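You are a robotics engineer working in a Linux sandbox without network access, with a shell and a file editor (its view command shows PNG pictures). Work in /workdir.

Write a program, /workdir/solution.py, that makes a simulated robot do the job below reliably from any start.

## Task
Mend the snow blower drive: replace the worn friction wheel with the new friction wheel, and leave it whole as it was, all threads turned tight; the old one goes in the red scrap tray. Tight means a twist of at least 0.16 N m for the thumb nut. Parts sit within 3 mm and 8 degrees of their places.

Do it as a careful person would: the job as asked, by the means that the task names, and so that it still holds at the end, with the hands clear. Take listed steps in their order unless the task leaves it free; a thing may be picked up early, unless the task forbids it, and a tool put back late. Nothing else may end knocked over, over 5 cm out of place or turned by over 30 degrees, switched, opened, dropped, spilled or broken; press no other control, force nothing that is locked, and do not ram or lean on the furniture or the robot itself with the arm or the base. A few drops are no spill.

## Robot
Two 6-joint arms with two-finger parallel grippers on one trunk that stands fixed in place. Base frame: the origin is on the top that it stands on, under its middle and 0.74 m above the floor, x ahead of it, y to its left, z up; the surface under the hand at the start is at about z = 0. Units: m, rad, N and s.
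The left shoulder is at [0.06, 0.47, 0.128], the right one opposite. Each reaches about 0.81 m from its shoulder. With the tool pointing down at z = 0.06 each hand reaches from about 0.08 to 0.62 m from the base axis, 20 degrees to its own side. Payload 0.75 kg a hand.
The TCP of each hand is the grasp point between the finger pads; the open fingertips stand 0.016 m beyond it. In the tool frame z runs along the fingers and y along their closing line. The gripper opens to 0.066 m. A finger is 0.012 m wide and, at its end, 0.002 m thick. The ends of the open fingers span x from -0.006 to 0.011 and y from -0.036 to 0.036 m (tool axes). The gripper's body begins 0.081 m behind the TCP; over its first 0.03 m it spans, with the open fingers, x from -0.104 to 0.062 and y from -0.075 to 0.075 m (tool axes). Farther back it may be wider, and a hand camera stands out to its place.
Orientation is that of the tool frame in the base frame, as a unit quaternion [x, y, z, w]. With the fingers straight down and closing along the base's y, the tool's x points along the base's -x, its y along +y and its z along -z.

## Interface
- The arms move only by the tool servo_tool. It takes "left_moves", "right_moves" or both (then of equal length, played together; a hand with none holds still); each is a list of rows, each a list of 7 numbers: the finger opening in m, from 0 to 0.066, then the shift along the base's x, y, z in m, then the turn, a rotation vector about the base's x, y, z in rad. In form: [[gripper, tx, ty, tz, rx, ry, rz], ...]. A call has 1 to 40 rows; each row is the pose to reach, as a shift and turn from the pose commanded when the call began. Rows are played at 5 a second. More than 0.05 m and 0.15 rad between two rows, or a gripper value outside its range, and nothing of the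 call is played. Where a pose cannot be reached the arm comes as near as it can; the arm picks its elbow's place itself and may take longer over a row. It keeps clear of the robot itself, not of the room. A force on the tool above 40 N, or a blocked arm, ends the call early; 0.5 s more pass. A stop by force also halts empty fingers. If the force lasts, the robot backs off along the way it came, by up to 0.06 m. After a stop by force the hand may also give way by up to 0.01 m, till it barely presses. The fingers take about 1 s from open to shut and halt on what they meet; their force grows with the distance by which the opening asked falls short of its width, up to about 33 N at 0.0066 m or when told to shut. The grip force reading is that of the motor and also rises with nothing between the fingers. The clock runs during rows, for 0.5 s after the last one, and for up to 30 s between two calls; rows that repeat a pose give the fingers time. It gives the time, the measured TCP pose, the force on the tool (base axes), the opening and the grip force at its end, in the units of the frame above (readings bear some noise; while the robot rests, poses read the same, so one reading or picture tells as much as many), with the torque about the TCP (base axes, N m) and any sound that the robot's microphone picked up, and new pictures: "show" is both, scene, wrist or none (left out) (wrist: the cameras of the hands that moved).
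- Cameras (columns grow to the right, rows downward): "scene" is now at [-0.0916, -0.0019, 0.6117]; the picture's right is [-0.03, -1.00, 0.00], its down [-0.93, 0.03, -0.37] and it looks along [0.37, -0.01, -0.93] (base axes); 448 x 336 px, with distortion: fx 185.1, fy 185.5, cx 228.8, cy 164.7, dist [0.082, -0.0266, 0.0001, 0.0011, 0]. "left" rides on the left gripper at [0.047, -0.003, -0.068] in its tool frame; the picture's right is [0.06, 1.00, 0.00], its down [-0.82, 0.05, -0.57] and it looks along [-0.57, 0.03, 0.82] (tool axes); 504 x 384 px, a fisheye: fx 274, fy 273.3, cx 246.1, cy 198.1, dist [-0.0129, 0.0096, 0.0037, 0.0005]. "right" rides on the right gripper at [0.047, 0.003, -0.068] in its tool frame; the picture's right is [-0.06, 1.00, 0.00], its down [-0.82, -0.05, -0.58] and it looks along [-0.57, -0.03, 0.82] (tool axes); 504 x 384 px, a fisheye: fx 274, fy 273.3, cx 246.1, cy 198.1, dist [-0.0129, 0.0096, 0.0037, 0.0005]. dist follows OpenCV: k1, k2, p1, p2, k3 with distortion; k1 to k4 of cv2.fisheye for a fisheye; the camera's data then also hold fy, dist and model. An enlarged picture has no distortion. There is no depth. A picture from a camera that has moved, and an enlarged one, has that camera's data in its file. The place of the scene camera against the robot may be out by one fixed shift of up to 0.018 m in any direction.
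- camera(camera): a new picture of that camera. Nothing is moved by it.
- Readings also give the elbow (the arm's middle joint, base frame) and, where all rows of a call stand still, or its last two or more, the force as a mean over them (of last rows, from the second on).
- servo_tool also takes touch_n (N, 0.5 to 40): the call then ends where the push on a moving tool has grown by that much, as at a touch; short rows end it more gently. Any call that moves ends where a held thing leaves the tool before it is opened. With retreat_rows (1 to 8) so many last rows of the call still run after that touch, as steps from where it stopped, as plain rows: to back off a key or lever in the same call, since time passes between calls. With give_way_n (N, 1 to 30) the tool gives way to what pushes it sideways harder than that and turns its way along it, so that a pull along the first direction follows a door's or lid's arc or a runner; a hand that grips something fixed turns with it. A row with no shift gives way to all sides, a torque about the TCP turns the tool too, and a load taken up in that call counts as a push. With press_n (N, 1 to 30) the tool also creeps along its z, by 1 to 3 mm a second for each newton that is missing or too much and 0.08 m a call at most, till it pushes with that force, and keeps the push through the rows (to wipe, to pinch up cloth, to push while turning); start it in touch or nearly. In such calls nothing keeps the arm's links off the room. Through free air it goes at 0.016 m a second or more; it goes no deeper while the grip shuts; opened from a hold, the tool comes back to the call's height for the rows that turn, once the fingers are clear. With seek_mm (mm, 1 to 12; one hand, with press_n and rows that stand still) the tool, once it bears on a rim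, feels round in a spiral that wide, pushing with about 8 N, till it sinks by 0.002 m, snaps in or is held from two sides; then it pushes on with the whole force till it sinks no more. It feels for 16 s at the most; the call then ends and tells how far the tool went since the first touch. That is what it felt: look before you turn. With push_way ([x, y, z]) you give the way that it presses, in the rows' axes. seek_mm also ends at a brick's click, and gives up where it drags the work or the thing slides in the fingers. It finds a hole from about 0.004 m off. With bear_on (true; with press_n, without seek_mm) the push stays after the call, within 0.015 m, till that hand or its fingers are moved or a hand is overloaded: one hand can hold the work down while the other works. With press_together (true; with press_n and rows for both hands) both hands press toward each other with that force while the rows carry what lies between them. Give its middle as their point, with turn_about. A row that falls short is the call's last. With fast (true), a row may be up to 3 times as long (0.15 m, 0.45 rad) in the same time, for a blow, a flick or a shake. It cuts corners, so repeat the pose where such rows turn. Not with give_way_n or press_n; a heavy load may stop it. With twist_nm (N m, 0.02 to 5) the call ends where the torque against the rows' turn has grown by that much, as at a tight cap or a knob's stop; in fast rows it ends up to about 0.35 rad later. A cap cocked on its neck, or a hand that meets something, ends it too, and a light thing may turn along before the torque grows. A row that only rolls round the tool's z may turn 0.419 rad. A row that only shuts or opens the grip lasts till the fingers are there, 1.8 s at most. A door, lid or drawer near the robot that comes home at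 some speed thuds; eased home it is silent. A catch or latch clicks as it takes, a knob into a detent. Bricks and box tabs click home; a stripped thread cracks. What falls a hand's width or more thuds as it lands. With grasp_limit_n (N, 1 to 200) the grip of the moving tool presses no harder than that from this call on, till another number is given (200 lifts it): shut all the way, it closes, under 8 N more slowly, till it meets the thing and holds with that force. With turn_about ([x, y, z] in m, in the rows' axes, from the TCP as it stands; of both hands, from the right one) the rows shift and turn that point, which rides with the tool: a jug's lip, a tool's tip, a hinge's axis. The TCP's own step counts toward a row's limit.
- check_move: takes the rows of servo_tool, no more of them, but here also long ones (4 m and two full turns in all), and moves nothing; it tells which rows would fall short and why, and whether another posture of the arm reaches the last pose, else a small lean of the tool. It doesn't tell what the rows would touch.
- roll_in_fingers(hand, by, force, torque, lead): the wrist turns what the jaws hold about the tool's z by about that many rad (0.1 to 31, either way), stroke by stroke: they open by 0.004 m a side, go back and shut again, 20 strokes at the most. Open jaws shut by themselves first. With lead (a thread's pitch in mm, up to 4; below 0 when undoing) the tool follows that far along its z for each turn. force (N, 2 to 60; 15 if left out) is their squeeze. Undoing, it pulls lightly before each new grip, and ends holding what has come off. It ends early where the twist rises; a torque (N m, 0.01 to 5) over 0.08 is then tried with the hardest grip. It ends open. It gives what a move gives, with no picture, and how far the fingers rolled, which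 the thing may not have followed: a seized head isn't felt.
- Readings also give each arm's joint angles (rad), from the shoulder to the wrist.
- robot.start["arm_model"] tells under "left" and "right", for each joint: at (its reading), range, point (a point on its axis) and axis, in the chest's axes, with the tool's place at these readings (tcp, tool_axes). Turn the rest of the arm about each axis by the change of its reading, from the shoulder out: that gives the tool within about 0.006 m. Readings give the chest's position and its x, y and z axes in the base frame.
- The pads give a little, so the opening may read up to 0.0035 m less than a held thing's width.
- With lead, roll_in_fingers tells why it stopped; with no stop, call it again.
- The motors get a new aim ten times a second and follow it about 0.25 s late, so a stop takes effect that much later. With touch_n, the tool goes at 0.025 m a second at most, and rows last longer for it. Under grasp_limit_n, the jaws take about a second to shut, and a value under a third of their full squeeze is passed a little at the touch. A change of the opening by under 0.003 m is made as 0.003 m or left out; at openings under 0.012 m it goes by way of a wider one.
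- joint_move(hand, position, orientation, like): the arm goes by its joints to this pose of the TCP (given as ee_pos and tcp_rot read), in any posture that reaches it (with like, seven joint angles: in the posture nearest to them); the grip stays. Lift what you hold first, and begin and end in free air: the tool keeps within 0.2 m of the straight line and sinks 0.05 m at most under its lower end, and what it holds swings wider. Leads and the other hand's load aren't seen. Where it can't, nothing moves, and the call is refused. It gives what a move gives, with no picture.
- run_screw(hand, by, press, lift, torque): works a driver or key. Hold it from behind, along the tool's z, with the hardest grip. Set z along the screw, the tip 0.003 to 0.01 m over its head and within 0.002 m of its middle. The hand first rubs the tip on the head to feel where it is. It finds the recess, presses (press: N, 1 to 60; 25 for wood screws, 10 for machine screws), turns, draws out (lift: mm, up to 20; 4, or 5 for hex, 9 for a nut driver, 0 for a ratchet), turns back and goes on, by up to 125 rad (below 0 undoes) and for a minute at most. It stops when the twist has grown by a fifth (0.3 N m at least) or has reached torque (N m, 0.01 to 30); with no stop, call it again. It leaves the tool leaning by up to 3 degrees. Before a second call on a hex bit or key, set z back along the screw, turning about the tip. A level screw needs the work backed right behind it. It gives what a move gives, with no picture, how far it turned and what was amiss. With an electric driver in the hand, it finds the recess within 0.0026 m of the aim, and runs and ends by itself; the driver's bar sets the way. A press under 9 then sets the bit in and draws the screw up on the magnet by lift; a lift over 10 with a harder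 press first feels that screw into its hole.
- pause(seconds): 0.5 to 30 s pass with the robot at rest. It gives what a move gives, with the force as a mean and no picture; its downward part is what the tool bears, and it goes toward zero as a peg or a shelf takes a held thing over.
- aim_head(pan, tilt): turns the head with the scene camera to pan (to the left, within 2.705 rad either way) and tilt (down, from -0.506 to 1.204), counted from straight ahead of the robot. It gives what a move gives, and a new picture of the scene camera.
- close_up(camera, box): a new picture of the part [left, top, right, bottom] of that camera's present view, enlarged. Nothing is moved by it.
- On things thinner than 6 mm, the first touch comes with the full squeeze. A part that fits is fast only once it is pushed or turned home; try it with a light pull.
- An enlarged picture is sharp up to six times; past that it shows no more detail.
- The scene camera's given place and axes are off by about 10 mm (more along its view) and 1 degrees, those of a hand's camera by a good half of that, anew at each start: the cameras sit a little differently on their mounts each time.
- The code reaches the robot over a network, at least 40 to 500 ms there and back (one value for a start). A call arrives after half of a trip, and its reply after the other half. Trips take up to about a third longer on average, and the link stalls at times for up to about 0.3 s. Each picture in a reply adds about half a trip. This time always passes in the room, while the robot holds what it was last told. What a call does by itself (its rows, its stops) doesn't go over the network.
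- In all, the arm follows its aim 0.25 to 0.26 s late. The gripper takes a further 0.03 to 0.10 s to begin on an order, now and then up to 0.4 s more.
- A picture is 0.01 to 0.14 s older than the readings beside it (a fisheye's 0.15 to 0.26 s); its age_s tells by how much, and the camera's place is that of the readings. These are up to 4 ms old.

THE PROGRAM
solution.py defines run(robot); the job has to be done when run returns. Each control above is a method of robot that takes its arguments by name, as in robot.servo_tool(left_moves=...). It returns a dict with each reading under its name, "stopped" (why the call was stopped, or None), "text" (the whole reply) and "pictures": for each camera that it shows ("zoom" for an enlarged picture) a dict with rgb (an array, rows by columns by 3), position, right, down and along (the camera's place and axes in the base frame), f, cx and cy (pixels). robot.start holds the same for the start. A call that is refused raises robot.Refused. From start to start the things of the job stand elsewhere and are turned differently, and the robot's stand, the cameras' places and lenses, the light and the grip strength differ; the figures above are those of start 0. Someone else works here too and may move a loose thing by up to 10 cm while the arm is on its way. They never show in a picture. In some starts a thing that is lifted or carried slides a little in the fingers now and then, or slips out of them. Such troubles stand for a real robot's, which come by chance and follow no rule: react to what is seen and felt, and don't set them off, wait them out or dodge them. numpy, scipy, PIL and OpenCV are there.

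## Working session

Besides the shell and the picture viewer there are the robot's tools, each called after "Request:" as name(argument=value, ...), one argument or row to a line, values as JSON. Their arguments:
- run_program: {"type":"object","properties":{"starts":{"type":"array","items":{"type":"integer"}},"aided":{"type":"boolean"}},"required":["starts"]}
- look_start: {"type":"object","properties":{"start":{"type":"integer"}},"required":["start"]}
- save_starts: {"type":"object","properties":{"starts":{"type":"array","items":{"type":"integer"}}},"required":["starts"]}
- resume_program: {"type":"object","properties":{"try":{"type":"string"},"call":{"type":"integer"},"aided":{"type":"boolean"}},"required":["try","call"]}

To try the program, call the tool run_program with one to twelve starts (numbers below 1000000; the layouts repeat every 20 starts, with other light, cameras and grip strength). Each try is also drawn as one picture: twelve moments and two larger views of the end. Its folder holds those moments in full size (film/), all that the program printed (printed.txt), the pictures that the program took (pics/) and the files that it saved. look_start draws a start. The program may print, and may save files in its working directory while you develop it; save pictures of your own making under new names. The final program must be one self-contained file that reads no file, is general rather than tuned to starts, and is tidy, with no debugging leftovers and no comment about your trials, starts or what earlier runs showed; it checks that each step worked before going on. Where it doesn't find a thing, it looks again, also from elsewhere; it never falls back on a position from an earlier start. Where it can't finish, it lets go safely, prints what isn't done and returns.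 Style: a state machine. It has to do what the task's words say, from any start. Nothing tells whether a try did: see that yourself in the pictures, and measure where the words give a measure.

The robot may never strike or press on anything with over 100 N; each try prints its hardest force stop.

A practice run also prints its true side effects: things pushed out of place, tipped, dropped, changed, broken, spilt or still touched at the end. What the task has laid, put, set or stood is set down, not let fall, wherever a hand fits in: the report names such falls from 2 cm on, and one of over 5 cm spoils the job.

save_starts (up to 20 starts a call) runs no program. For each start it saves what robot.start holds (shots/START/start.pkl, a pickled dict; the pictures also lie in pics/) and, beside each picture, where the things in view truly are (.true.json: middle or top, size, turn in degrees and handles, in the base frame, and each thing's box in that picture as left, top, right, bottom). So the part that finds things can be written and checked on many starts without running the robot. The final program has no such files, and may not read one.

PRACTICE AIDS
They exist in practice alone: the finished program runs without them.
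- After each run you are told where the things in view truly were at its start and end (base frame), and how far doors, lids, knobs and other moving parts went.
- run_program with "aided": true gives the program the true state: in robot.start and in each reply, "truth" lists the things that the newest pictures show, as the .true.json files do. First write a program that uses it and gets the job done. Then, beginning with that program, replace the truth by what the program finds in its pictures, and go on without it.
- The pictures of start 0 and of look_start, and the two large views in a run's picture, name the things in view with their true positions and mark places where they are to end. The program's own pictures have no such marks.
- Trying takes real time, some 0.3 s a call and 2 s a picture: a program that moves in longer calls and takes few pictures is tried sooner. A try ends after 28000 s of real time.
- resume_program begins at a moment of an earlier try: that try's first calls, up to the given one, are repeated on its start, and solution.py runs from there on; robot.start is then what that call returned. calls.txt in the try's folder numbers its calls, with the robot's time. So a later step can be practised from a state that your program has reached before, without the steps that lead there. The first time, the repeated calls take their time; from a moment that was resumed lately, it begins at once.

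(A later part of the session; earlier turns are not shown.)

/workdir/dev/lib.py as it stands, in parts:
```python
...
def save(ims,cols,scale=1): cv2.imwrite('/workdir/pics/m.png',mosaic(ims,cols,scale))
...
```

```bash
cd /workdir; ls runs/056_start101/pics | tail -n 12; tail -n 25 runs/056_start101/calls.txt | cut -c1-200; cat runs/056_start101/printed.txt | tail; sed -n 1400,1910p solution.py
```

```text
891_right.json
891_right.png
895_right.json
895_right.png
912_left.json
912_left.png
914_left.json
914_left.png
930_left.json
930_left.png
933_left.json
933_left.png
844 1567.7 s servo_tool
845 1569.4 s servo_tool
846 1569.6 s camera
847 1571.6 s servo_tool
848 1571.8 s camera
849 1573.5 s servo_tool
850 1575.0 s servo_tool
851 1576.5 s servo_tool
852 1578.0 s servo_tool
853 1579.8 s servo_tool
854 1581.2 s servo_tool
855 1582.6 s servo_tool
856 1584.9 s servo_tool
857 1587.2 s servo_tool
858 1588.4 s servo_tool
859 1589.5 s servo_tool
860 1590.6 s servo_tool
861 1591.7 s servo_tool
862 1593.4 s servo_tool
863 1595.1 s servo_tool
864 1595.3 s camera
865 1597.8 s servo_tool
866 1599.5 s servo_tool
867 1599.7 s camera
868 1602.8 s servo_tool
While trying to pull the bearing off: the bearing slipped out of the fingers.
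While trying to put the bearing on: the bearing slipped out of the fingers.
The new friction wheel is on, the drive is whole and tight, and the worn wheel is in the scrap tray.
        hand, seat, heading = self.take(part, lambda hand: seats)
        self.bring_over(hand, seat, heading)
        if part is self.new:
            self.feel_in(hand, seat, heading, SHAFT_TOP, 0.088, around(0.002))
        yaws = np.array([0, 0, 1, -1, 2, -2, 3, -3]) * 1.2 * DEG
        rim = STUD_TOP if part is self.new else HUB_TOP
        self.feel_in(hand, seat, heading, rim, seat[2, 3], [(np.zeros(3), yaw) for yaw in yaws])
        self.release(hand, 'fitted')
        hand.rise(CLEAR + 0.02)
        self.sight_drive(hand)

    # thumb nuts

    def stroke(self, hand, nut):
        """The headings between which a hand turns a nut, with its fingers clear of the shaft."""
        seat, options = self.seat(nut), []
        outward = np.arctan2(*(seat - self.drive)[1::-1, 3])
        for middle in (outward, outward + np.pi):
            tool = nut.tool(seat, middle)
            roll = hand.roll(tool) - hand.error[5]
            low, high = np.clip([roll - STROKE, roll + STROKE], 0.05 - ROLL, ROLL - 0.05) - roll + middle
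            crowding = max(self.crowding(nut.tool(seat, heading)) for heading in (low, middle, high))
            options.append((3 * (low - high) + 4 * crowding + 0.5 * np.cos(middle), low, high))
        return min(options)[1:]

    def nut_hand(self, nut):
        def spare(hand):
            tool = nut.tool(self.seat(nut), self.stroke(hand, nut)[0] + 0.5)
            return min(0.015, hand.spare(tool, moved(tool, 0.04 * UP)))
        return max(self.hands, key=spare)

    def straddle(self, hand, nut, start, end):
        """Puts the open fingers round a nut at the heading `start`; gives that tool pose for a seated nut."""
        hand.opening = NUT_OPEN
        tool, other = (hand.eased(nut.tool(self.seat(nut), heading)) for heading in (start, end))
        self.travel(hand, moved(other, UP * (CLEAR + 0.02 - other[2, 3])))
        hand.spin_true(start - end)
        self.close_in(hand, nut, tool)
        return moved(tool, -nut.raised * UP)

    def turn_nut(self, hand, nut, home, angle):
        """Grips a nut and turns it by one stroke; bears down on one whose thread has yet to take."""
        fix = difference(moved(home, nut.raised * UP), hand.tool) / 2
        fix *= min(1, 0.1 / (norm(fix[3:]) + 1e-9))
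        if angle <= 0 and nut.raised == THREAD:
            fix[2] = min(fix[2], -0.001)
        hand.spin(angle, [(NUT_OPEN, *fix), (0, *fix)])
        if abs(hand.width - nut.width) > 0.005:
            hand.grip(NUT_OPEN)
            nut.lose(self.seat(nut))
            raise Trouble('the fingers missed the thumb nut')
        nut.raised = np.clip(nut.raised + PITCH * angle / (2 * np.pi), 0, THREAD)

    def tighten(self, hand, nut, home, angle):
        """One slow stroke. Where the nut begins to resist, the wrist goes on in small steps until the twist is
        enough, for a stop on torque turns it back a little. Gives whether the nut is tight."""
        def left():
            return abs(angle) - wrap(heading_of(home) - heading_of(hand.tool))

        self.turn_nut(hand, nut, home, 0.0)
        hand.spin(angle, step=0.1, same_axis=True, twist_nm=0.25)
        for _ in range(20):
            if hand.twist > TIGHT or left() < 8 * DEG:
                break
            hand.spin(-5 * DEG, same_axis=True)
        nut.raised = max(0, nut.raised - PITCH * (abs(angle) - left()) / (2 * np.pi))
        return hand.twist > TIGHT

    def turn_back(self, hand, home):
        back = wrap(heading_of(home) - heading_of(hand.tool))
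        hand.spin(back, [(NUT_OPEN, 0, 0, 0, 0, 0, 0)] * 2, same_axis=True)

    def unscrew(self, nut):
        """Turns a nut off its stud; ends holding it."""
        hand = self.nut_hand(nut)
        low, high = self.stroke(hand, nut)
        home = self.straddle(hand, nut, low, high)
        for _ in range(int(1.5 * THREAD / PITCH * 2 * np.pi / (high - low))):
            self.turn_nut(hand, nut, home, high - low)
            if nut.raised < THREAD:
                self.turn_back(hand, home)
                continue
            hand.hold(nut, self.seat(nut))
            if hand.pull():
                hand.rise(hand.height + 0.015)
                self.see_held(hand)
                return hand
            hand.held, nut.state = None, 'fitted'
            hand.shift(-0.005 * UP)
            self.turn_back(hand, home)
        raise Trouble('the thumb nut does not come off')

    def place_nut(self, nut):
        """Sets a nut on the tip of its stud."""
        hand, seat, heading = self.fetch(nut, lambda hand: [self.drive @ flat(nut.seat + THREAD * UP)])
        self.bring_over(hand, seat, heading)
        self.feel_in(hand, seat, heading, STUD_TOP, seat[2, 3], around(0.0012))
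        self.release(hand, 'fitted', NUT_OPEN)
        nut.raised, nut.counted = THREAD, True

    def screw(self, nut):
        """Runs a nut down, briskly while its turns are counted, and tightens it. If it will not, it is taken off."""
        hand = self.nut_hand(nut)
        low, high = self.stroke(hand, nut)
        home = moved(self.straddle(hand, nut, high, low), -0.001 * UP)
        for _ in range(int(1.5 * THREAD / PITCH * 2 * np.pi / (high - low))):
            if nut.counted and nut.raised > 0.45 * PITCH:
                self.turn_nut(hand, nut, home, low - high)
            elif self.tighten(hand, nut, home, low - high):
                hand.grip(NUT_OPEN)
                nut.tight, nut.raised = True, 0.0
                return
            self.turn_back(hand, home)
        nut.raised = THREAD
        self.park(self.unscrew(nut))
        raise Trouble('the thumb nut does not become tight')

    # the bearing

    def slip_on(self, part):
        """Sets the bearing on the end of the shaft."""
        hand, seat, heading = self.take(part, lambda hand: [self.drive @ flat(part.seat)])
        self.bring_over(hand, seat, heading)
        self.link.heard = ''
        self.feel_in(hand, seat, heading, SHAFT_TOP, 0.109, around(0.0015))
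        self.release(hand, 'fitted')
        part.raised, part.tight = 0.0, 'snap' in self.link.heard
        hand.rise(CLEAR + 0.02)

    def push_home(self, part):
        """Pushes on the bearing with the fingertips, one each side of the shaft, until it snaps home."""
        hand, _, tool, _ = self.plan(part, self.seat(part), lambda hand: [self.seat(part)])
        tool = moved(tool, carry(self.seat(part), BEARING_TOP * UP) - carry(tool, TIP))
        hand.opening = ASTRIDE_SHAFT
        self.close_in(hand, part, moved(tool, 0.006 * UP))
        self.link.heard = ''
        if not hand.lower(moved(tool, -0.008 * UP)):
            raise Trouble('the fingertips miss the bearing')
        for force in (20, 26, 30):
            hand.servo([[hand.opening, 0, 0, 0, 0, 0, 0]] * 8, press_n=force)
            if 'snap' in self.link.heard:
                break
        else:
            hand.sink(tool, 0.03, touch_n=38)
        hand.ease_off()
        hand.rise(CLEAR + 0.02)
        part.tight = 'snap' in self.link.heard
        if not part.tight:
            raise Trouble('the bearing does not snap home')


# ---------------------------------------------------------------- parts that have slipped or fallen

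LEANS = (-32 * DEG, 52 * DEG)
PICK_LEAN = -30 * DEG
RED, BLUE = (0, 1), (2, 0)


def patches(view, colour, z):
    """Where on the level z the picture shows patches of a colour that are about as large as a small part."""
    more, less = np.moveaxis(cv2.GaussianBlur(view.rgb.astype(np.float32), (0, 0), 0.8)[..., colour], -1, 0)
    mask = (more - less > 0.27 * (more + less + 20)).astype(np.uint8)
    _, _, stats, centres = cv2.connectedComponentsWithStats(mask)
    points = view.on_level(np.nan_to_num(centres), z)
    size = np.sqrt(stats[:, cv2.CC_STAT_AREA]) * norm(points - view.place[:3, 3]) / view.f[0]
    return points[(size > 0.008) & (size < 0.036)]


def all_round(T, count):
    return [flat((0, 0, 0), yaw) @ T for yaw in np.arange(count) * 2 * np.pi / count]


def rests(part):
    """The ways in which a part may come to rest after a fall."""
    if part.shape is NUT:
        return [np.eye(4), NUT_ON_HEAD, *all_round(NUT_ON_SIDE, 18)]
    tilts = np.array([25, 45] if part.shape is BEARING else [12, 24]) * DEG
    propped = [pose(turn((0, tilt, 0)), part.radius * np.sin(tilt) * UP) for tilt in tilts]
    return [np.eye(4), *(T for way in propped for T in all_round(way, 9))]


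def doubt(part, place):
    """What counts against a pose: a disc seldom stays propped up, and a flat ring can pass for a slanted one."""
    return 0.15 * (part.shape is not NUT and tilt_of(place) > 7 * DEG)


class Rescuer(Fitter):
    """Finds lost parts however they lie, and stands them upright at a free place."""

    def fit_anyhow(self, view, part, guesses, margin=0.05):
        """The pose, at any tilt, of a part that lies about as one of the first guesses says; None if it does not."""
        twins = [other.middle(self.seat(other) if other.state == 'fitted' else other.pose) for other in self.parts
                 if other is not part and other.shape is part.shape and other.state != 'lost']
        guesses = [T for T in guesses if all(norm(part.middle(T) - twin) > 0.024 for twin in twins)]
        fits = [Fit(view, part.loose, T, [0.004, 0.004, 0.004, 0.08, 0.08, 0.01], T @ flat(part.grip * UP),
                    others=[(self.drive_shape(), self.drive)]) for T in guesses[:12]]
        most = max((fit.hit.sum() for fit in fits), default=0) + 1
        fit = max(fits, key=lambda fit: part.likeness(fit) + 0.5 * fit.hit.sum() / most - doubt(part, fit.pose),
                  default=None)
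        return fit.pose if fit and part.likeness(fit) > part.least + margin else None

    def restings(self, view, part, centre, span):
        """The poses, likeliest first, in which a part may rest on the level of a point and within `span` of it."""
        if part.radius < 0.05:
            spots = patches(view, RED if part in self.nuts else BLUE, centre[2] + 0.016) - 0.016 * UP
        else:
            spots = [T[:3, 3] for _, T in search(view, part.loose, flat(centre), span, part.step)]
        found = [search(view, part.loose, flat(spot) @ rest, 5 * part.step, part.step, count=1)[0]
                 for spot in spots if norm(spot - centre) < span for rest in rests(part)]
        found.sort(key=lambda found: doubt(part, found[1]) - found[0])
        return [T for _, T in found if self.room[1][cell(T[:3, 3])] > 0]

    def find_on_drive(self, hand, part):
        """Looks for a part on the shaft or its stud, upright or cocked, then on top of the drive and beside it."""
        small, middle = part.radius < 0.05, self.drive[:3, 3]
        view = self.look_at(hand, middle + 0.07 * UP, 0.11)
        if small:
            self.sight_drive(hand, view)
        seat = self.drive @ flat(part.seat)
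        perches = [moved(seat, z * UP) for z in (0, THREAD, 0.02)]
        perches += [seat @ T for T in all_round(pose(turn((0, 22 * DEG, 0)), 0.009 * UP), 9) if small]
        place = self.fit_anyhow(view, part, perches)
        for centre, span in ((middle + 0.058 * UP, 0.075), (middle, 0.25)):
            if place is None:
                place = self.fit_anyhow(view, part, self.restings(view, part, centre, span))
        return place

    def find_on_table(self, part, point):
        """Looks for a part round a point of the table, if a hand can safely get over it."""
        hand = min(self.hands, key=lambda hand: norm(hand.shoulder - point) - 0.1 * (hand is self.busy))
        if (self.room[1][cell(point)] < 0.08 or abs(point[1]) > abs(hand.shoulder[1]) + 0.15
                or hand.spare(pose(pointing_down(0), point + 0.17 * UP)) < -0.07):
            return None
        view = self.look_at(hand, point, 0.17)
        return self.fit_anyhow(view, part, self.restings(view, part, point, 0.3))

    def locate(self, part):
        """Looks for a lost part at its last place, then round about, and takes in how it lies."""
        last = part.middle(part.pose) * (1, 1, 0)
        near_drive = norm(last - self.drive[:3, 3]) < 0.1
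        place = self.find_on_drive(self.busy, part) if near_drive else None
        for offset, _ in around(0.15)[1 if near_drive else 0:]:
            if place is None:
                place = self.find_on_table(part, last + offset)
        if place is None:
            raise Trouble(f'the {part.name} is not to be found')
        shift = part.middle(place) - part.middle(self.drive @ flat(part.seat))
        upright = tilt_of(place) < (14 if part in self.nuts else 7) * DEG
        part.state, part.pose = 'astray', place
        if upright and norm(shift[:2]) < 0.004:
            part.state = 'fitted'
            part.raised = np.clip(shift[2], 0, THREAD) if part in self.nuts else shift[2] * (shift[2] > 0.005)
        elif upright and place[2, 3] < 0.015:
            part.state, part.pose = 'lying', level(place, TRAY_FLOOR * (norm((place - self.tray)[:2, 3]) < 0.09))

    def reach_for(self, part):
        """The hand, heading and lean for a part that lies astray; at best they let it be stood upright at once."""
        def cost(way):
            hand, tool = way[0], part.tool(part.pose, *way[1:])
            lean, righting = lean_to_right(inverse(tool)), lean_to_right(inverse(tool) @ part.pose)
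            if abs(tool[2, 1]) > 0.2 or not LEANS[0] < lean < LEANS[1]:
                return np.inf
            return (self.strain(hand, part, tool, 0.06) + 2 * abs(lean) + 10 * abs(tool[2, 1])
                    + 3 * abs(righting) + 4 * (not LEANS[0] < righting < LEANS[1]))

        best = min(((hand, heading, share * PICK_LEAN) for hand in self.hands for heading in HEADINGS
                    for share in (0, 0.5, -0.5, 1, -1, -1.5)), key=cost)
        if not np.isfinite(cost(best)):
            part.lose(part.pose)
            raise Trouble(f'the {part.name} lies out of reach')
        return best

    def pick_up(self, part):
        """Takes hold of a part that lies astray; gives the hand."""
        hand, heading, lean = self.reach_for(part)
        heading = heading_of(part.tool(part.pose, heading, lean))
        hand.opening = part.opening
        part.missed.append(heading)
        for height, span in ((0.06, 0.04), (0.03, 0.008)):
            self.travel(hand, moved(part.tool(part.pose, heading, lean), height * UP))
            view = hand.look()
            found = search(view, part.loose, part.pose, span, part.step)
            place = self.fit_anyhow(view, part, [T for _, T in found], margin=-0.1)
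            if place is None:
                part.lose(part.pose)
                raise Trouble(f'the {part.name} is not where it was')
            part.pose = place
        tool = part.tool(part.pose, heading, lean)
        hand.go(hand.eased(moved(tool, 0.026 * UP)))
        hand.approach(moved(tool, 0.018 * UP))
        if hand.lower(moved(tool, -0.001 * UP)):
            hand.shift(0.002 * UP)
        self.clasp(hand, part, part.pose)
        self.lift_clear(hand)
        return hand

    def put_aside(self, hand):
        """Sets what is held down at a free place by feel: upright if the tool can lean so far, else on its side
        and turned so that the next grasp can right it. With no such place in reach, it goes down where it is.
        It has to be looked for afterwards."""
        part = hand.held
        righting = lean_to_right(part.grasp)
        upright = LEANS[0] < righting < LEANS[1] or part not in self.nuts
        lean = np.clip(righting - np.sign(righting) * TOPPLED * (not upright), *LEANS)

        def cost(way):
            point, heading = way
            poses = [(heading, lean)] + [(heading + np.pi * (righting < 0), PICK_LEAN)] * (not upright)
            return sum(self.strain(hand, part, pads_at(point, pointing_down(*axes))) for axes in poses)

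        height = part.grip if upright else part.radius
        places = chain(islice(self.free_spots(hand, part), 0, None, 30), part.refuge)
        ways = ((place[:3, 3] + height * UP, heading) for place in places for heading in HEADINGS)
        ways = list(islice((way for way in ways if np.isfinite(cost(way))), 60))
        if ways:
            point, heading = min(ways, key=cost)
            self.travel(hand, pads_at(point + 0.045 * UP, pointing_down(heading, lean)))
        self.let_down(hand)

    def let_down(self, hand):
        """Lowers what is held until it bears on something, and lets go."""
        part = hand.held
        if not hand.lower(moved(hand.tool, -UP * (hand.height + 0.015))):
            raise Trouble(f'the {part.name} does not come to rest')
        place = hand.tool @ part.grasp
        self.release(hand, 'lost')
        part.lose(place)
        hand.rise(hand.height + 0.05)


# ---------------------------------------------------------------- the state machine

class State(Enum):
    SURVEY = 'find the drive, the new wheel and the tray'
    PULL_BEARING = 'pull the bearing off'
    UNDO_NUTS = 'take the thumb nuts off'
    LIFT_PLATE = 'lift the clamp plate off'
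    SCRAP_WHEEL = 'put the worn wheel in the scrap tray'
    FIT_WHEEL = 'put the new wheel on'
    FIT_PLATE = 'put the clamp plate on'
    SCREW_NUTS = 'screw the thumb nuts on tight'
    FIT_BEARING = 'put the bearing on'
    PUSH_BEARING = 'push the bearing home'
    INSPECT = 'check the whole'
    RECOVER = 'get the hand clear'
    SEARCH = 'find a lost part'
    RETRIEVE = 'pick up a fallen part'
    GIVE_UP = 'give up'
    DONE = 'done'


STEPS = list(State)[:list(State).index(State.RECOVER)]
MOST_FAILURES, MOST_SEARCHES, MOST_RETRIEVALS = 6, 3, 8


class Job(Rescuer):
    """One method for each state; it gives the next one. A step that fails is taken up again after RECOVER."""

    def __init__(self, robot):
        super().__init__(robot)
        self.step, self.failures, self.retrievals = State.SURVEY, Counter(), Counter()

    def run(self):
        state = self.step
        while state is not State.DONE:
            if state in STEPS:
                self.step = state
            try:
                state = getattr(self, state.name.lower())()
            except (Trouble, np.linalg.LinAlgError) as trouble:
                print(f'While trying to {state.value}: {trouble}.')
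                self.failures[state] += 1
                most = MOST_SEARCHES if state is State.SEARCH else MOST_FAILURES
                state = State.RECOVER if self.failures[state] < most else State.GIVE_UP

    # the steps of the job

    def survey(self):
        for hand in self.hands:
            for ahead in (0.0, 0.05, 0.1):
                self.rest(hand, ahead)
                if hand.calibrate():
                    break
            else:
                raise Trouble(f'the {hand.side} camera does not show its fingers')
        self.drive = self.scan(self.drive_shape(), 0.004, np.arange(0, 120, 15) * DEG, 0.45, 'drive')
        for hand in self.hands:
            hand.known_errors.clear()
        for hand in sorted(self.hands, key=lambda hand: norm(hand.shoulder - self.drive[:3, 3])):
            self.meet_drive(hand)
        self.use(None)
        self.scan_tray()
        self.new.pose = self.scan(NEW, 0.006, [0.0], 0.6, 'new wheel')
        self.map_room()
        return State.PULL_BEARING

    def pull_bearing(self):
        if self.bearing.state == 'fitted':
            self.take_off(self.bearing)
        return State.UNDO_NUTS

    def undo_nuts(self):
        for nut in self.nuts:
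            if nut.state == 'fitted':
                self.park(self.unscrew(nut))
                return State.UNDO_NUTS
        return State.LIFT_PLATE

    def lift_plate(self):
        if self.plate.state == 'fitted':
            self.take_off(self.plate)
        return State.SCRAP_WHEEL

    def scrap_wheel(self):
        if self.worn.state != 'scrapped':
            self.scrap(self.worn)
        return State.FIT_WHEEL

    def fit_wheel(self):
        if self.new.state != 'fitted' or self.new.raised:
            self.mount_disc(self.new)
        return State.FIT_PLATE

    def fit_plate(self):
        if self.plate.state != 'fitted' or self.plate.raised:
            self.mount_disc(self.plate)
        return State.SCREW_NUTS

    def screw_nuts(self):
        for nut in self.nuts:
            if nut.state == 'lying':
                self.place_nut(nut)
                return State.SCREW_NUTS
            if not nut.tight:
                self.screw(nut)
                return State.SCREW_NUTS
        return State.FIT_BEARING

    def fit_bearing(self):
        if self.bearing.state != 'fitted' or self.bearing.raised:
            self.slip_on(self.bearing)
        return State.PUSH_BEARING

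    def push_bearing(self):
        if self.bearing.state != 'fitted' or self.bearing.raised:
            return State.FIT_BEARING
        if not self.bearing.tight:
            self.push_home(self.bearing)
        return State.INSPECT

    def inspect(self):
        small = [self.bearing, *self.nuts]
        if self.worn.state != 'scrapped' or not all(part.tight for part in small):
            return State.SCRAP_WHEEL
        view = self.sight_drive(self.busy, self.look_at(self.busy, self.drive[:3, 3] + 0.09 * UP, 0.09))
        for part in small:
            self.confirm(part, view)
        hand = min(self.hands, key=lambda hand: norm(hand.shoulder - self.tray[:3, 3]))
        self.check_scrapped(hand, self.worn)
        self.use(None)
        print('The new friction wheel is on, the drive is whole and tight, and the worn wheel is in the scrap tray.')
        return State.DONE

    # trouble

    def recover(self):
        hand = self.busy
        if hand:
            hand.ease_off()
            hand.grip(hand.opening if hand.held or hand.opening else hand.width + 0.01)
            if hand.held or hand.height > 0.06:
                hand.rise(CLEAR + 0.02)
            if hand.held:
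                self.put_aside(hand)
        states = [part.state for part in self.parts]
        return State.SEARCH if 'lost' in states else State.RETRIEVE if 'astray' in states else self.step

    def search(self):
        self.locate(next(part for part in self.parts if part.state == 'lost'))
        return State.RECOVER

    def retrieve(self):
        part = next(part for part in self.parts if part.state == 'astray')
        self.retrievals[part] += 1
        if self.retrievals[part] > MOST_RETRIEVALS:
            return State.GIVE_UP
        self.put_aside(self.pick_up(part))
        return State.RECOVER

    def give_up(self):
        for hand in sorted(self.hands, key=lambda hand: hand is not self.busy):
            with suppress(Trouble):
                if hand.held:
                    self.put_aside(hand)
            with suppress(Trouble):
                if hand.held:
                    self.let_down(hand)
            with suppress(Trouble):
                hand.grip(max(hand.opening, hand.width + 0.01))
                self.rest(hand)
        print('Not done:', '; '.join(step.value for step in STEPS[STEPS.index(self.step):]) + '.')
        return State.DONE


def run(robot):
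    Job(robot).run()
```

```bash
cd /workdir; python3 -c "
from PIL import Image
import glob
fs=['runs/056_start101/pics/%s.png'%n for n in ('895_right','912_left','914_left','930_left')]
ims=[Image.open(f).convert('RGB') for f in fs]
W=Image.new('RGB',(2*756,2*576))
for i,im in enumerate(ims): W.paste(im.resize((756,576),Image.LANCZOS),((i%2)*756,(i//2)*576))
W.save('pics/m.png')
"
```

```text
(no output)
```

View /workdir/pics/m.png

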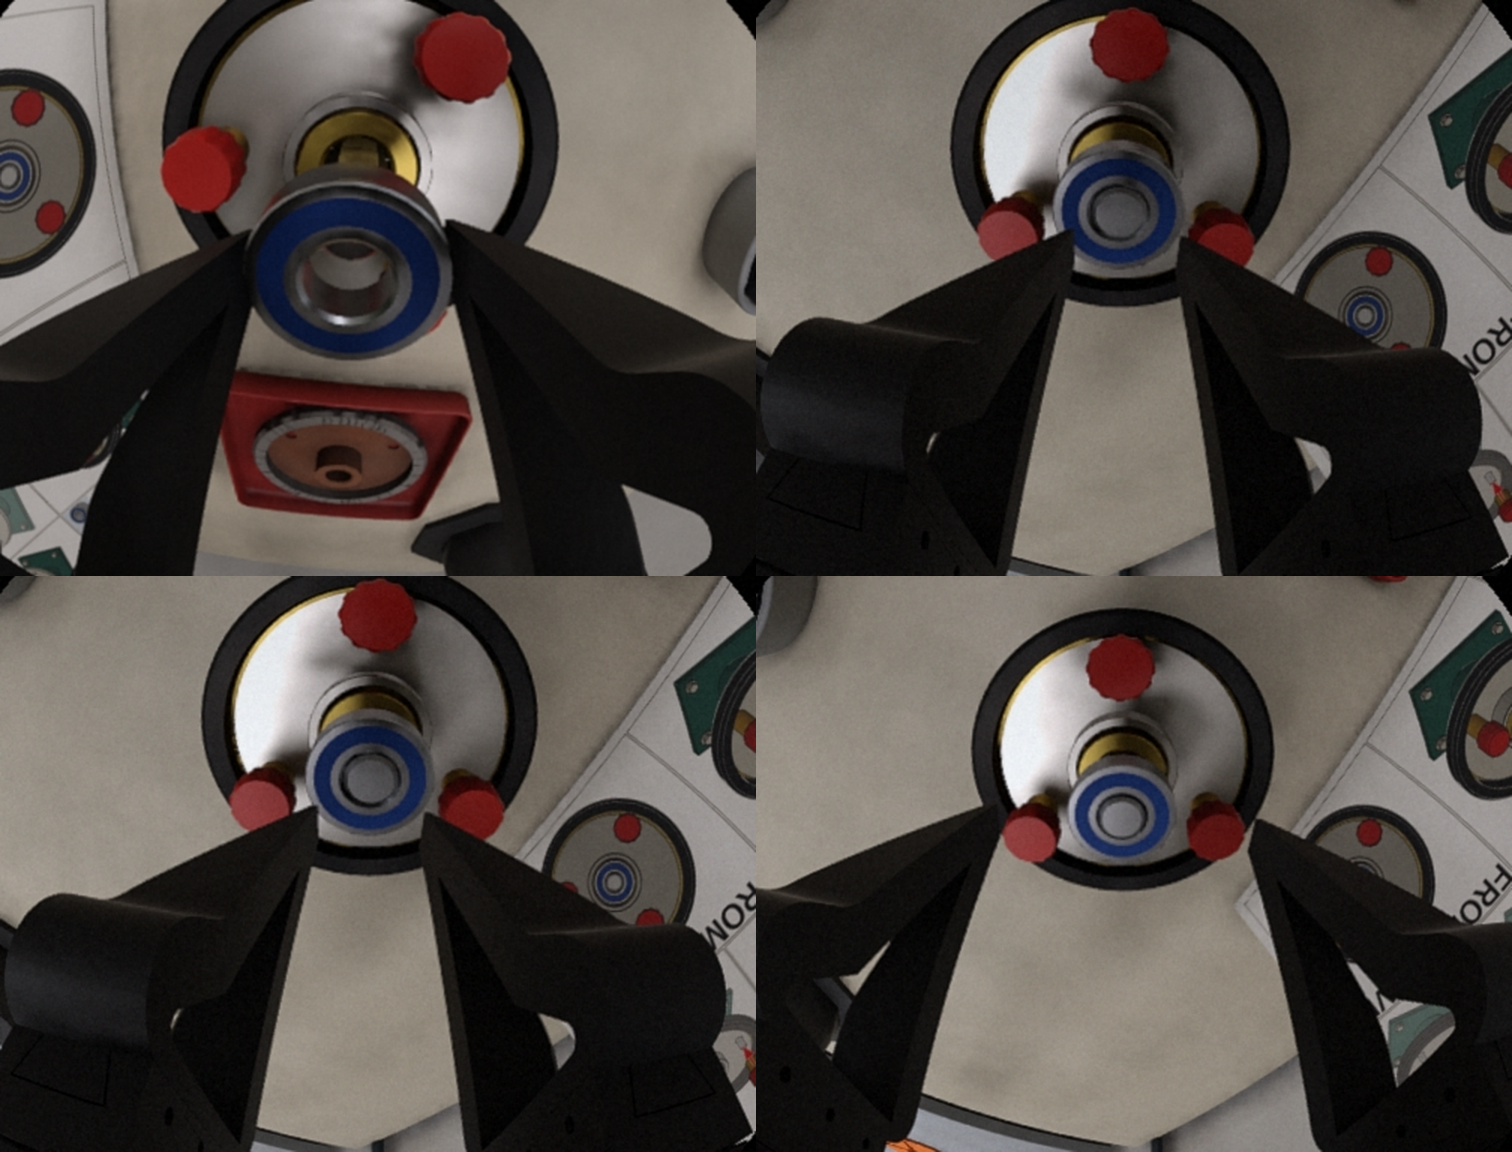

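Request:
run_program(
  starts=[112,113,114,115,116,117,118,119,135,137,138,139],
)

```text
start 112: the program ran to its end; ended at 1654 s after 876 calls; force stops 0; side effects: none; picture: runs/057_start112/film.png
truly, at the start (base frame, m): new friction wheel middle [0.222, -0.208, 0.012], turned 115.0 degrees; clamp plate middle [0.34, -0.05, 0.061], turned -90.0 degrees; thumb nut middle [0.39, -0.05, 0.073], turned -90.0 degrees; thumb nut middle [0.315, -0.007, 0.073], turned -90.0 degrees; thumb nut middle [0.315, -0.093, 0.073], turned -90.0 degrees; ball bearing middle [0.34, -0.05, 0.111], turned -90.0 degrees; worn friction wheel middle [0.34, -0.05, 0.062], turned -90.0 degrees; scrap top [0.33, 0.22, 0.004], turned -90.0 degrees; red scrap tray middle [0.33, 0.22, 0.013], turned -90.0 degrees; leaflet middle [0.585, 0.123, 0.133], turned -97.0 degrees
truly, at the end (base frame, m): new friction wheel middle [0.34, -0.05, 0.062], turned 151.0 degrees; clamp plate middle [0.34, -0.05, 0.061], turned -91.0 degrees; thumb nut middle [0.39, -0.05, 0.073], turned -90.0 degrees; thumb nut middle [0.315, -0.007, 0.073], turned -178.0 degrees; thumb nut middle [0.315, -0.093, 0.073], turned -124.0 degrees; ball bearing middle [0.34, -0.05, 0.111], turned -89.0 degrees; worn friction wheel middle [0.333, 0.22, 0.016], turned -41.0 degrees; scrap top [0.33, 0.22, 0.004], turned -90.0 degrees; red scrap tray middle [0.33, 0.22, 0.013], turned -90.0 degrees
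The new friction wheel is on, the drive is whole and tight, and the worn wheel is in the scrap tray.

start 113: the program ran to its end; ended at 1641 s after 857 calls; force stops 0; side effects: none; picture: runs/057_start113/film.png
truly, at the start (base frame, m): new friction wheel middle [0.235, -0.223, 0.012], turned -36.0 degrees; clamp plate middle [0.29, 0.05, 0.061], turned -90.0 degrees; thumb nut middle [0.34, 0.05, 0.073], turned -90.0 degrees; thumb nut middle [0.265, 0.093, 0.073], turned -90.0 degrees; thumb nut middle [0.265, 0.007, 0.073], turned -90.0 degrees; ball bearing middle [0.29, 0.05, 0.111], turned -90.0 degrees; worn friction wheel middle [0.29, 0.05, 0.062], turned -90.0 degrees; scrap top [0.28, 0.32, 0.004], turned -90.0 degrees; red scrap tray middle [0.28, 0.32, 0.013], turned -90.0 degrees; leaflet middle [0.532, 0.342, 0.133], turned -80.0 degrees
truly, at the end (base frame, m): new friction wheel middle [0.29, 0.049, 0.062], turned 150.0 degrees; clamp plate middle [0.29, 0.05, 0.061], turned -89.0 degrees; thumb nut middle [0.34, 0.05, 0.073], turned -25.0 degrees; thumb nut middle [0.265, 0.093, 0.073], turned -130.0 degrees; thumb nut middle [0.265, 0.007, 0.073], turned -106.0 degrees; ball bearing middle [0.29, 0.05, 0.111], turned -88.0 degrees; worn friction wheel middle [0.278, 0.318, 0.016], turned -110.0 degrees; scrap top [0.28, 0.32, 0.004], turned -90.0 degrees; red scrap tray middle [0.28, 0.32, 0.013], turned -90.0 degrees; leaflet middle [0.532, 0.342, 0.133], turned -80.0 degrees
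The new friction wheel is on, the drive is whole and tight, and the worn wheel is in the scrap tray.

start 114: the program ran to its end; ended at 1733 s after 850 calls; force stops 0; side effects: none; picture: runs/057_start114/film.png
truly, at the start (base frame, m): new friction wheel middle [0.279, -0.272, 0.012], turned -32.0 degrees; clamp plate middle [0.29, -0.05, 0.061], turned -90.0 degrees; thumb nut middle [0.34, -0.05, 0.073], turned -90.0 degrees; thumb nut middle [0.265, -0.007, 0.073], turned -90.0 degrees; thumb nut middle [0.265, -0.093, 0.073], turned -90.0 degrees; ball bearing middle [0.29, -0.05, 0.111], turned -90.0 degrees; worn friction wheel middle [0.29, -0.05, 0.062], turned -90.0 degrees; scrap top [0.28, 0.22, 0.004], turned -90.0 degrees; leaflet middle [0.524, 0.121, 0.133], turned -93.0 degrees; red scrap tray middle [0.28, 0.22, 0.013], turned -90.0 degrees
truly, at the end (base frame, m): new friction wheel middle [0.291, -0.051, 0.062], turned 30.0 degrees; clamp plate middle [0.29, -0.05, 0.061], turned -89.0 degrees; thumb nut middle [0.34, -0.05, 0.073], turned -107.0 degrees; thumb nut middle [0.265, -0.007, 0.073], turned -162.0 degrees; thumb nut middle [0.265, -0.093, 0.073], turned -108.0 degrees; ball bearing middle [0.29, -0.05, 0.111], turned -92.0 degrees; worn friction wheel middle [0.283, 0.217, 0.016], turned 50.0 degrees; scrap top [0.28, 0.22, 0.004], turned -90.0 degrees; red scrap tray middle [0.28, 0.22, 0.013], turned -90.0 degrees
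The new friction wheel is on, the drive is whole and tight, and the worn wheel is in the scrap tray.

start 115: the program ran to its end; ended at 178 s after 126 calls; force stops 0; side effects: none; picture: runs/057_start115/film.png
truly, at the start (base frame, m): new friction wheel middle [0.137, -0.295, 0.012], turned -136.0 degrees; clamp plate middle [0.29, 0.05, 0.061], turned -90.0 degrees; thumb nut middle [0.34, 0.05, 0.073], turned -90.0 degrees; thumb nut middle [0.265, 0.093, 0.073], turned -90.0 degrees; thumb nut middle [0.265, 0.007, 0.073], turned -90.0 degrees; ball bearing middle [0.29, 0.05, 0.111], turned -90.0 degrees; worn friction wheel middle [0.29, 0.05, 0.062], turned -90.0 degrees; scrap top [0.28, 0.32, 0.004], turned -90.0 degrees; red scrap tray middle [0.28, 0.32, 0.013], turned -90.0 degrees; leaflet middle [0.511, 0.388, 0.133], turned -93.0 degrees
truly, at the end (base frame, m): new friction wheel middle [0.137, -0.295, 0.012], turned -136.0 degrees; clamp plate middle [0.29, 0.05, 0.061], turned -90.0 degrees; thumb nut middle [0.34, 0.05, 0.073], turned -90.0 degrees; thumb nut middle [0.265, 0.093, 0.073], turned -90.0 degrees; thumb nut middle [0.265, 0.007, 0.073], turned -90.0 degrees; ball bearing middle [0.29, 0.05, 0.111], turned -90.0 degrees; worn friction wheel middle [0.29, 0.05, 0.062], turned -90.0 degrees; scrap top [0.28, 0.32, 0.004], turned -90.0 degrees; leaflet middle [0.511, 0.388, 0.133], turned -93.0 degrees; red scrap tray middle [0.28, 0.32, 0.013], turned -90.0 degrees
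While trying to find the drive, the new wheel and the tray: the left camera does not show its fingers.
While trying to find the drive, the new wheel and the tray: the left camera does not show its fingers.
While trying to find the drive, the new wheel and the tray: the left camera does not show its fingers.
While trying to find the drive, the new wheel and the tray: the left camera does not show its fingers.
While trying to find the drive, the new wheel and the tray: the left camera does not show its fingers.
While trying to find the drive, the new wheel and the tray: the left camera does not show its fingers.
Not done: find the drive, the new wheel and the tray; pull the bearing off; take the thumb nuts off; lift the clamp plate off; put the worn wheel in the scrap tray; put the new wheel on; put the clamp plate on; screw the thumb nuts on tight; put the bearing on; push the bearing home; check the whole.

start 116: the program ran to its end; ended at 1465 s after 863 calls; force stops 0; side effects: none; picture: runs/057_start116/film.png
truly, at the start (base frame, m): new friction wheel middle [0.101, -0.247, 0.012], turned -57.0 degrees; clamp plate middle [0.19, -0.05, 0.061], turned -90.0 degrees; thumb nut middle [0.24, -0.05, 0.073], turned -90.0 degrees; thumb nut middle [0.165, -0.007, 0.073], turned -90.0 degrees; thumb nut middle [0.165, -0.093, 0.073], turned -90.0 degrees; ball bearing middle [0.19, -0.05, 0.111], turned -90.0 degrees; worn friction wheel middle [0.19, -0.05, 0.062], turned -90.0 degrees; scrap top [0.18, 0.22, 0.004], turned -90.0 degrees; leaflet middle [0.428, 0.287, 0.133], turned -83.0 degrees; red scrap tray middle [0.18, 0.22, 0.013], turned -90.0 degrees
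truly, at the end (base frame, m): new friction wheel middle [0.19, -0.05, 0.062], turned -90.0 degrees; clamp plate middle [0.19, -0.049, 0.061], turned -90.0 degrees; thumb nut middle [0.24, -0.05, 0.073], turned 100.0 degrees; thumb nut middle [0.165, -0.007, 0.073], turned -32.0 degrees; thumb nut middle [0.165, -0.093, 0.073], turned -122.0 degrees; ball bearing middle [0.19, -0.05, 0.111], turned -88.0 degrees; worn friction wheel middle [0.179, 0.222, 0.016], turned -152.0 degrees; scrap top [0.18, 0.22, 0.004], turned -90.0 degrees; leaflet middle [0.428, 0.287, 0.133], turned -83.0 degrees; red scrap tray middle [0.18, 0.22, 0.013], turned -90.0 degrees
The new friction wheel is on, the drive is whole and tight, and the worn wheel is in the scrap tray.

start 117: the program ran to its end; ended at 1755 s after 998 calls; force stops 0; side effects: none; picture: runs/057_start117/film.png
truly, at the start (base frame, m): new friction wheel middle [0.209, -0.265, 0.012], turned 104.0 degrees; clamp plate middle [0.19, -0.05, 0.061], turned -90.0 degrees; thumb nut middle [0.24, -0.05, 0.073], turned -90.0 degrees; thumb nut middle [0.165, -0.007, 0.073], turned -90.0 degrees; thumb nut middle [0.165, -0.093, 0.073], turned -90.0 degrees; ball bearing middle [0.19, -0.05, 0.111], turned -90.0 degrees; worn friction wheel middle [0.19, -0.05, 0.062], turned -90.0 degrees; scrap top [0.18, 0.22, 0.004], turned -90.0 degrees; leaflet middle [0.391, 0.236, 0.133], turned -91.0 degrees; red scrap tray middle [0.18, 0.22, 0.013], turned -90.0 degrees
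truly, at the end (base frame, m): new friction wheel middle [0.19, -0.051, 0.062], turned 150.0 degrees; clamp plate middle [0.19, -0.05, 0.061], turned -91.0 degrees; thumb nut middle [0.24, -0.05, 0.073], turned -125.0 degrees; thumb nut middle [0.165, -0.007, 0.073], turned -87.0 degrees; thumb nut middle [0.165, -0.093, 0.073], turned 52.0 degrees; ball bearing middle [0.19, -0.05, 0.111], turned -91.0 degrees; worn friction wheel middle [0.176, 0.219, 0.016], turned -121.0 degrees; scrap top [0.18, 0.22, 0.004], turned -90.0 degrees; leaflet middle [0.391, 0.236, 0.133], turned -91.0 degrees; red scrap tray middle [0.18, 0.22, 0.013], turned -90.0 degrees
While trying to screw the thumb nuts on tight: the right hand does not get to [ 0.18 -0.09  0.13].
While trying to screw the thumb nuts on tight: the thumb nut slipped out of the fingers.
The new friction wheel is on, the drive is whole and tight, and the worn wheel is in the scrap tray.

start 118: the program ran to its end; ended at 1631 s after 842 calls; force stops 0; side effects: none; picture: runs/057_start118/film.png
truly, at the start (base frame, m): new friction wheel middle [0.092, -0.259, 0.012], turned 146.0 degrees; clamp plate middle [0.24, 0.0, 0.061], turned -90.0 degrees; thumb nut middle [0.29, 0.0, 0.073], turned -90.0 degrees; thumb nut middle [0.215, 0.043, 0.073], turned -90.0 degrees; thumb nut middle [0.215, -0.043, 0.073], turned -90.0 degrees; ball bearing middle [0.24, 0.0, 0.111], turned -90.0 degrees; worn friction wheel middle [0.24, 0.0, 0.062], turned -90.0 degrees; scrap top [0.23, 0.27, 0.004], turned -90.0 degrees; leaflet middle [0.481, 0.314, 0.133], turned -88.0 degrees; red scrap tray middle [0.23, 0.27, 0.013], turned -90.0 degrees
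truly, at the end (base frame, m): new friction wheel middle [0.24, 0.0, 0.062], turned -90.0 degrees; clamp plate middle [0.239, 0.0, 0.061], turned -90.0 degrees; thumb nut middle [0.29, 0.0, 0.073], turned -150.0 degrees; thumb nut middle [0.215, 0.043, 0.073], turned 171.0 degrees; thumb nut middle [0.215, -0.043, 0.073], turned -108.0 degrees; ball bearing middle [0.24, 0.0, 0.111], turned -93.0 degrees; worn friction wheel middle [0.227, 0.271, 0.016], turned -100.0 degrees; scrap top [0.23, 0.27, 0.004], turned -90.0 degrees; leaflet middle [0.481, 0.314, 0.133], turned -88.0 degrees; red scrap tray middle [0.23, 0.27, 0.013], turned -90.0 degrees
The new friction wheel is on, the drive is whole and tight, and the worn wheel is in the scrap tray.

start 119: the program ran to its end; ended at 1573 s after 844 calls; force stops 0; side effects: none; picture: runs/057_start119/film.png
truly, at the start (base frame, m): new friction wheel middle [0.095, -0.174, 0.012], turned -64.0 degrees; clamp plate middle [0.24, -0.1, 0.061], turned -90.0 degrees; thumb nut middle [0.29, -0.1, 0.073], turned -90.0 degrees; thumb nut middle [0.215, -0.057, 0.073], turned -90.0 degrees; thumb nut middle [0.215, -0.143, 0.073], turned -90.0 degrees; ball bearing middle [0.24, -0.1, 0.111], turned -90.0 degrees; worn friction wheel middle [0.24, -0.1, 0.062], turned -90.0 degrees; scrap top [0.23, 0.17, 0.004], turned -90.0 degrees; leaflet middle [0.496, 0.141, 0.133], turned -90.0 degrees; red scrap tray middle [0.23, 0.17, 0.013], turned -90.0 degrees
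truly, at the end (base frame, m): new friction wheel middle [0.24, -0.1, 0.062], turned 31.0 degrees; clamp plate middle [0.239, -0.101, 0.061], turned -90.0 degrees; thumb nut middle [0.29, -0.1, 0.073], turned -137.0 degrees; thumb nut middle [0.215, -0.057, 0.073], turned -154.0 degrees; thumb nut middle [0.215, -0.143, 0.073], turned -133.0 degrees; ball bearing middle [0.24, -0.1, 0.111], turned -93.0 degrees; worn friction wheel middle [0.228, 0.168, 0.016], turned -90.0 degrees; scrap top [0.23, 0.17, 0.004], turned -90.0 degrees; red scrap tray middle [0.23, 0.17, 0.013], turned -90.0 degrees; leaflet middle [0.496, 0.141, 0.133], turned -90.0 degrees
The new friction wheel is on, the drive is whole and tight, and the worn wheel is in the scrap tray.

start 135: the program ran to its end; ended at 1538 s after 860 calls; force stops 0; side effects: none; picture: runs/057_start135/film.png
truly, at the start (base frame, m): new friction wheel middle [0.137, -0.295, 0.012], turned -136.0 degrees; clamp plate middle [0.29, 0.05, 0.061], turned -90.0 degrees; thumb nut middle [0.34, 0.05, 0.073], turned -90.0 degrees; thumb nut middle [0.265, 0.093, 0.073], turned -90.0 degrees; thumb nut middle [0.265, 0.007, 0.073], turned -90.0 degrees; ball bearing middle [0.29, 0.05, 0.111], turned -90.0 degrees; worn friction wheel middle [0.29, 0.05, 0.062], turned -90.0 degrees; scrap top [0.28, 0.32, 0.004], turned -90.0 degrees; red scrap tray middle [0.28, 0.32, 0.013], turned -90.0 degrees; leaflet middle [0.511, 0.388, 0.133], turned -93.0 degrees
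truly, at the end (base frame, m): new friction wheel middle [0.29, 0.05, 0.062], turned 30.0 degrees; clamp plate middle [0.29, 0.05, 0.061], turned -89.0 degrees; thumb nut middle [0.34, 0.05, 0.073], turned 31.0 degrees; thumb nut middle [0.265, 0.093, 0.073], turned 46.0 degrees; thumb nut middle [0.265, 0.007, 0.073], turned -137.0 degrees; ball bearing middle [0.29, 0.05, 0.111], turned 100.0 degrees; worn friction wheel middle [0.281, 0.321, 0.016], turned -49.0 degrees; scrap top [0.28, 0.32, 0.004], turned -90.0 degrees; leaflet middle [0.511, 0.388, 0.133], turned -93.0 degrees; red scrap tray middle [0.28, 0.32, 0.013], turned -90.0 degrees
The new friction wheel is on, the drive is whole and tight, and the worn wheel is in the scrap tray.

start 137: the program ran to its end; ended at 1600 s after 864 calls; force stops 0; side effects: none; picture: runs/057_start137/film.png
truly, at the start (base frame, m): new friction wheel middle [0.209, -0.265, 0.012], turned 104.0 degrees; clamp plate middle [0.19, -0.05, 0.061], turned -90.0 degrees; thumb nut middle [0.24, -0.05, 0.073], turned -90.0 degrees; thumb nut middle [0.165, -0.007, 0.073], turned -90.0 degrees; thumb nut middle [0.165, -0.093, 0.073], turned -90.0 degrees; ball bearing middle [0.19, -0.05, 0.111], turned -90.0 degrees; worn friction wheel middle [0.19, -0.05, 0.062], turned -90.0 degrees; scrap top [0.18, 0.22, 0.004], turned -90.0 degrees; leaflet middle [0.391, 0.236, 0.133], turned -91.0 degrees; red scrap tray middle [0.18, 0.22, 0.013], turned -90.0 degrees
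truly, at the end (base frame, m): new friction wheel middle [0.19, -0.05, 0.062], turned 29.0 degrees; clamp plate middle [0.19, -0.05, 0.061], turned -91.0 degrees; thumb nut middle [0.24, -0.05, 0.073], turned -110.0 degrees; thumb nut middle [0.165, -0.007, 0.073], turned -87.0 degrees; thumb nut middle [0.165, -0.093, 0.073], turned -135.0 degrees; ball bearing middle [0.19, -0.05, 0.111], turned -91.0 degrees; worn friction wheel middle [0.176, 0.219, 0.016], turned -121.0 degrees; scrap top [0.18, 0.22, 0.004], turned -90.0 degrees; leaflet middle [0.391, 0.236, 0.133], turned -91.0 degrees; red scrap tray middle [0.18, 0.22, 0.013], turned -90.0 degrees
The new friction wheel is on, the drive is whole and tight, and the worn wheel is in the scrap tray.

start 138: the program ran to its end; ended at 1783 s after 861 calls; force stops 0; side effects: none; picture: runs/057_start138/film.png
truly, at the start (base frame, m): new friction wheel middle [0.092, -0.259, 0.012], turned 146.0 degrees; clamp plate middle [0.24, 0.0, 0.061], turned -90.0 degrees; thumb nut middle [0.29, 0.0, 0.073], turned -90.0 degrees; thumb nut middle [0.215, 0.043, 0.073], turned -90.0 degrees; thumb nut middle [0.215, -0.043, 0.073], turned -90.0 degrees; ball bearing middle [0.24, 0.0, 0.111], turned -90.0 degrees; worn friction wheel middle [0.24, 0.0, 0.062], turned -90.0 degrees; scrap top [0.23, 0.27, 0.004], turned -90.0 degrees; red scrap tray middle [0.23, 0.27, 0.013], turned -90.0 degrees; leaflet middle [0.481, 0.314, 0.133], turned -88.0 degrees
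truly, at the end (base frame, m): new friction wheel middle [0.24, 0.0, 0.062], turned -89.0 degrees; clamp plate middle [0.24, 0.0, 0.061], turned -90.0 degrees; thumb nut middle [0.29, 0.0, 0.073], turned 117.0 degrees; thumb nut middle [0.215, 0.043, 0.073], turned -15.0 degrees; thumb nut middle [0.215, -0.043, 0.073], turned -119.0 degrees; ball bearing middle [0.24, 0.0, 0.111], turned -80.0 degrees; worn friction wheel middle [0.227, 0.271, 0.016], turned -111.0 degrees; scrap top [0.23, 0.27, 0.004], turned -90.0 degrees; leaflet middle [0.481, 0.314, 0.133], turned -88.0 degrees; red scrap tray middle [0.23, 0.27, 0.013], turned -90.0 degrees
The new friction wheel is on, the drive is whole and tight, and the worn wheel is in the scrap tray.

start 139: the program ran to its end; ended at 1629 s after 849 calls; force stops 0; side effects: none; picture: runs/057_start139/film.png
truly, at the start (base frame, m): new friction wheel middle [0.095, -0.174, 0.012], turned -64.0 degrees; clamp plate middle [0.24, -0.1, 0.061], turned -90.0 degrees; thumb nut middle [0.29, -0.1, 0.073], turned -90.0 degrees; thumb nut middle [0.215, -0.057, 0.073], turned -90.0 degrees; thumb nut middle [0.215, -0.143, 0.073], turned -90.0 degrees; ball bearing middle [0.24, -0.1, 0.111], turned -90.0 degrees; worn friction wheel middle [0.24, -0.1, 0.062], turned -90.0 degrees; scrap top [0.23, 0.17, 0.004], turned -90.0 degrees; leaflet middle [0.496, 0.141, 0.133], turned -90.0 degrees; red scrap tray middle [0.23, 0.17, 0.013], turned -90.0 degrees
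truly, at the end (base frame, m): new friction wheel middle [0.24, -0.1, 0.062], turned 30.0 degrees; clamp plate middle [0.241, -0.1, 0.061], turned -90.0 degrees; thumb nut middle [0.29, -0.1, 0.073], turned -138.0 degrees; thumb nut middle [0.215, -0.057, 0.073], turned 180.0 degrees; thumb nut middle [0.215, -0.143, 0.073], turned -129.0 degrees; ball bearing middle [0.24, -0.1, 0.111], turned -91.0 degrees; worn friction wheel middle [0.23, 0.169, 0.016], turned 99.0 degrees; scrap top [0.23, 0.17, 0.004], turned -90.0 degrees; red scrap tray middle [0.23, 0.17, 0.013], turned -90.0 degrees; leaflet middle [0.496, 0.141, 0.133], turned -90.0 degrees
The new friction wheel is on, the drive is whole and tight, and the worn wheel is in the scrap tray.
```

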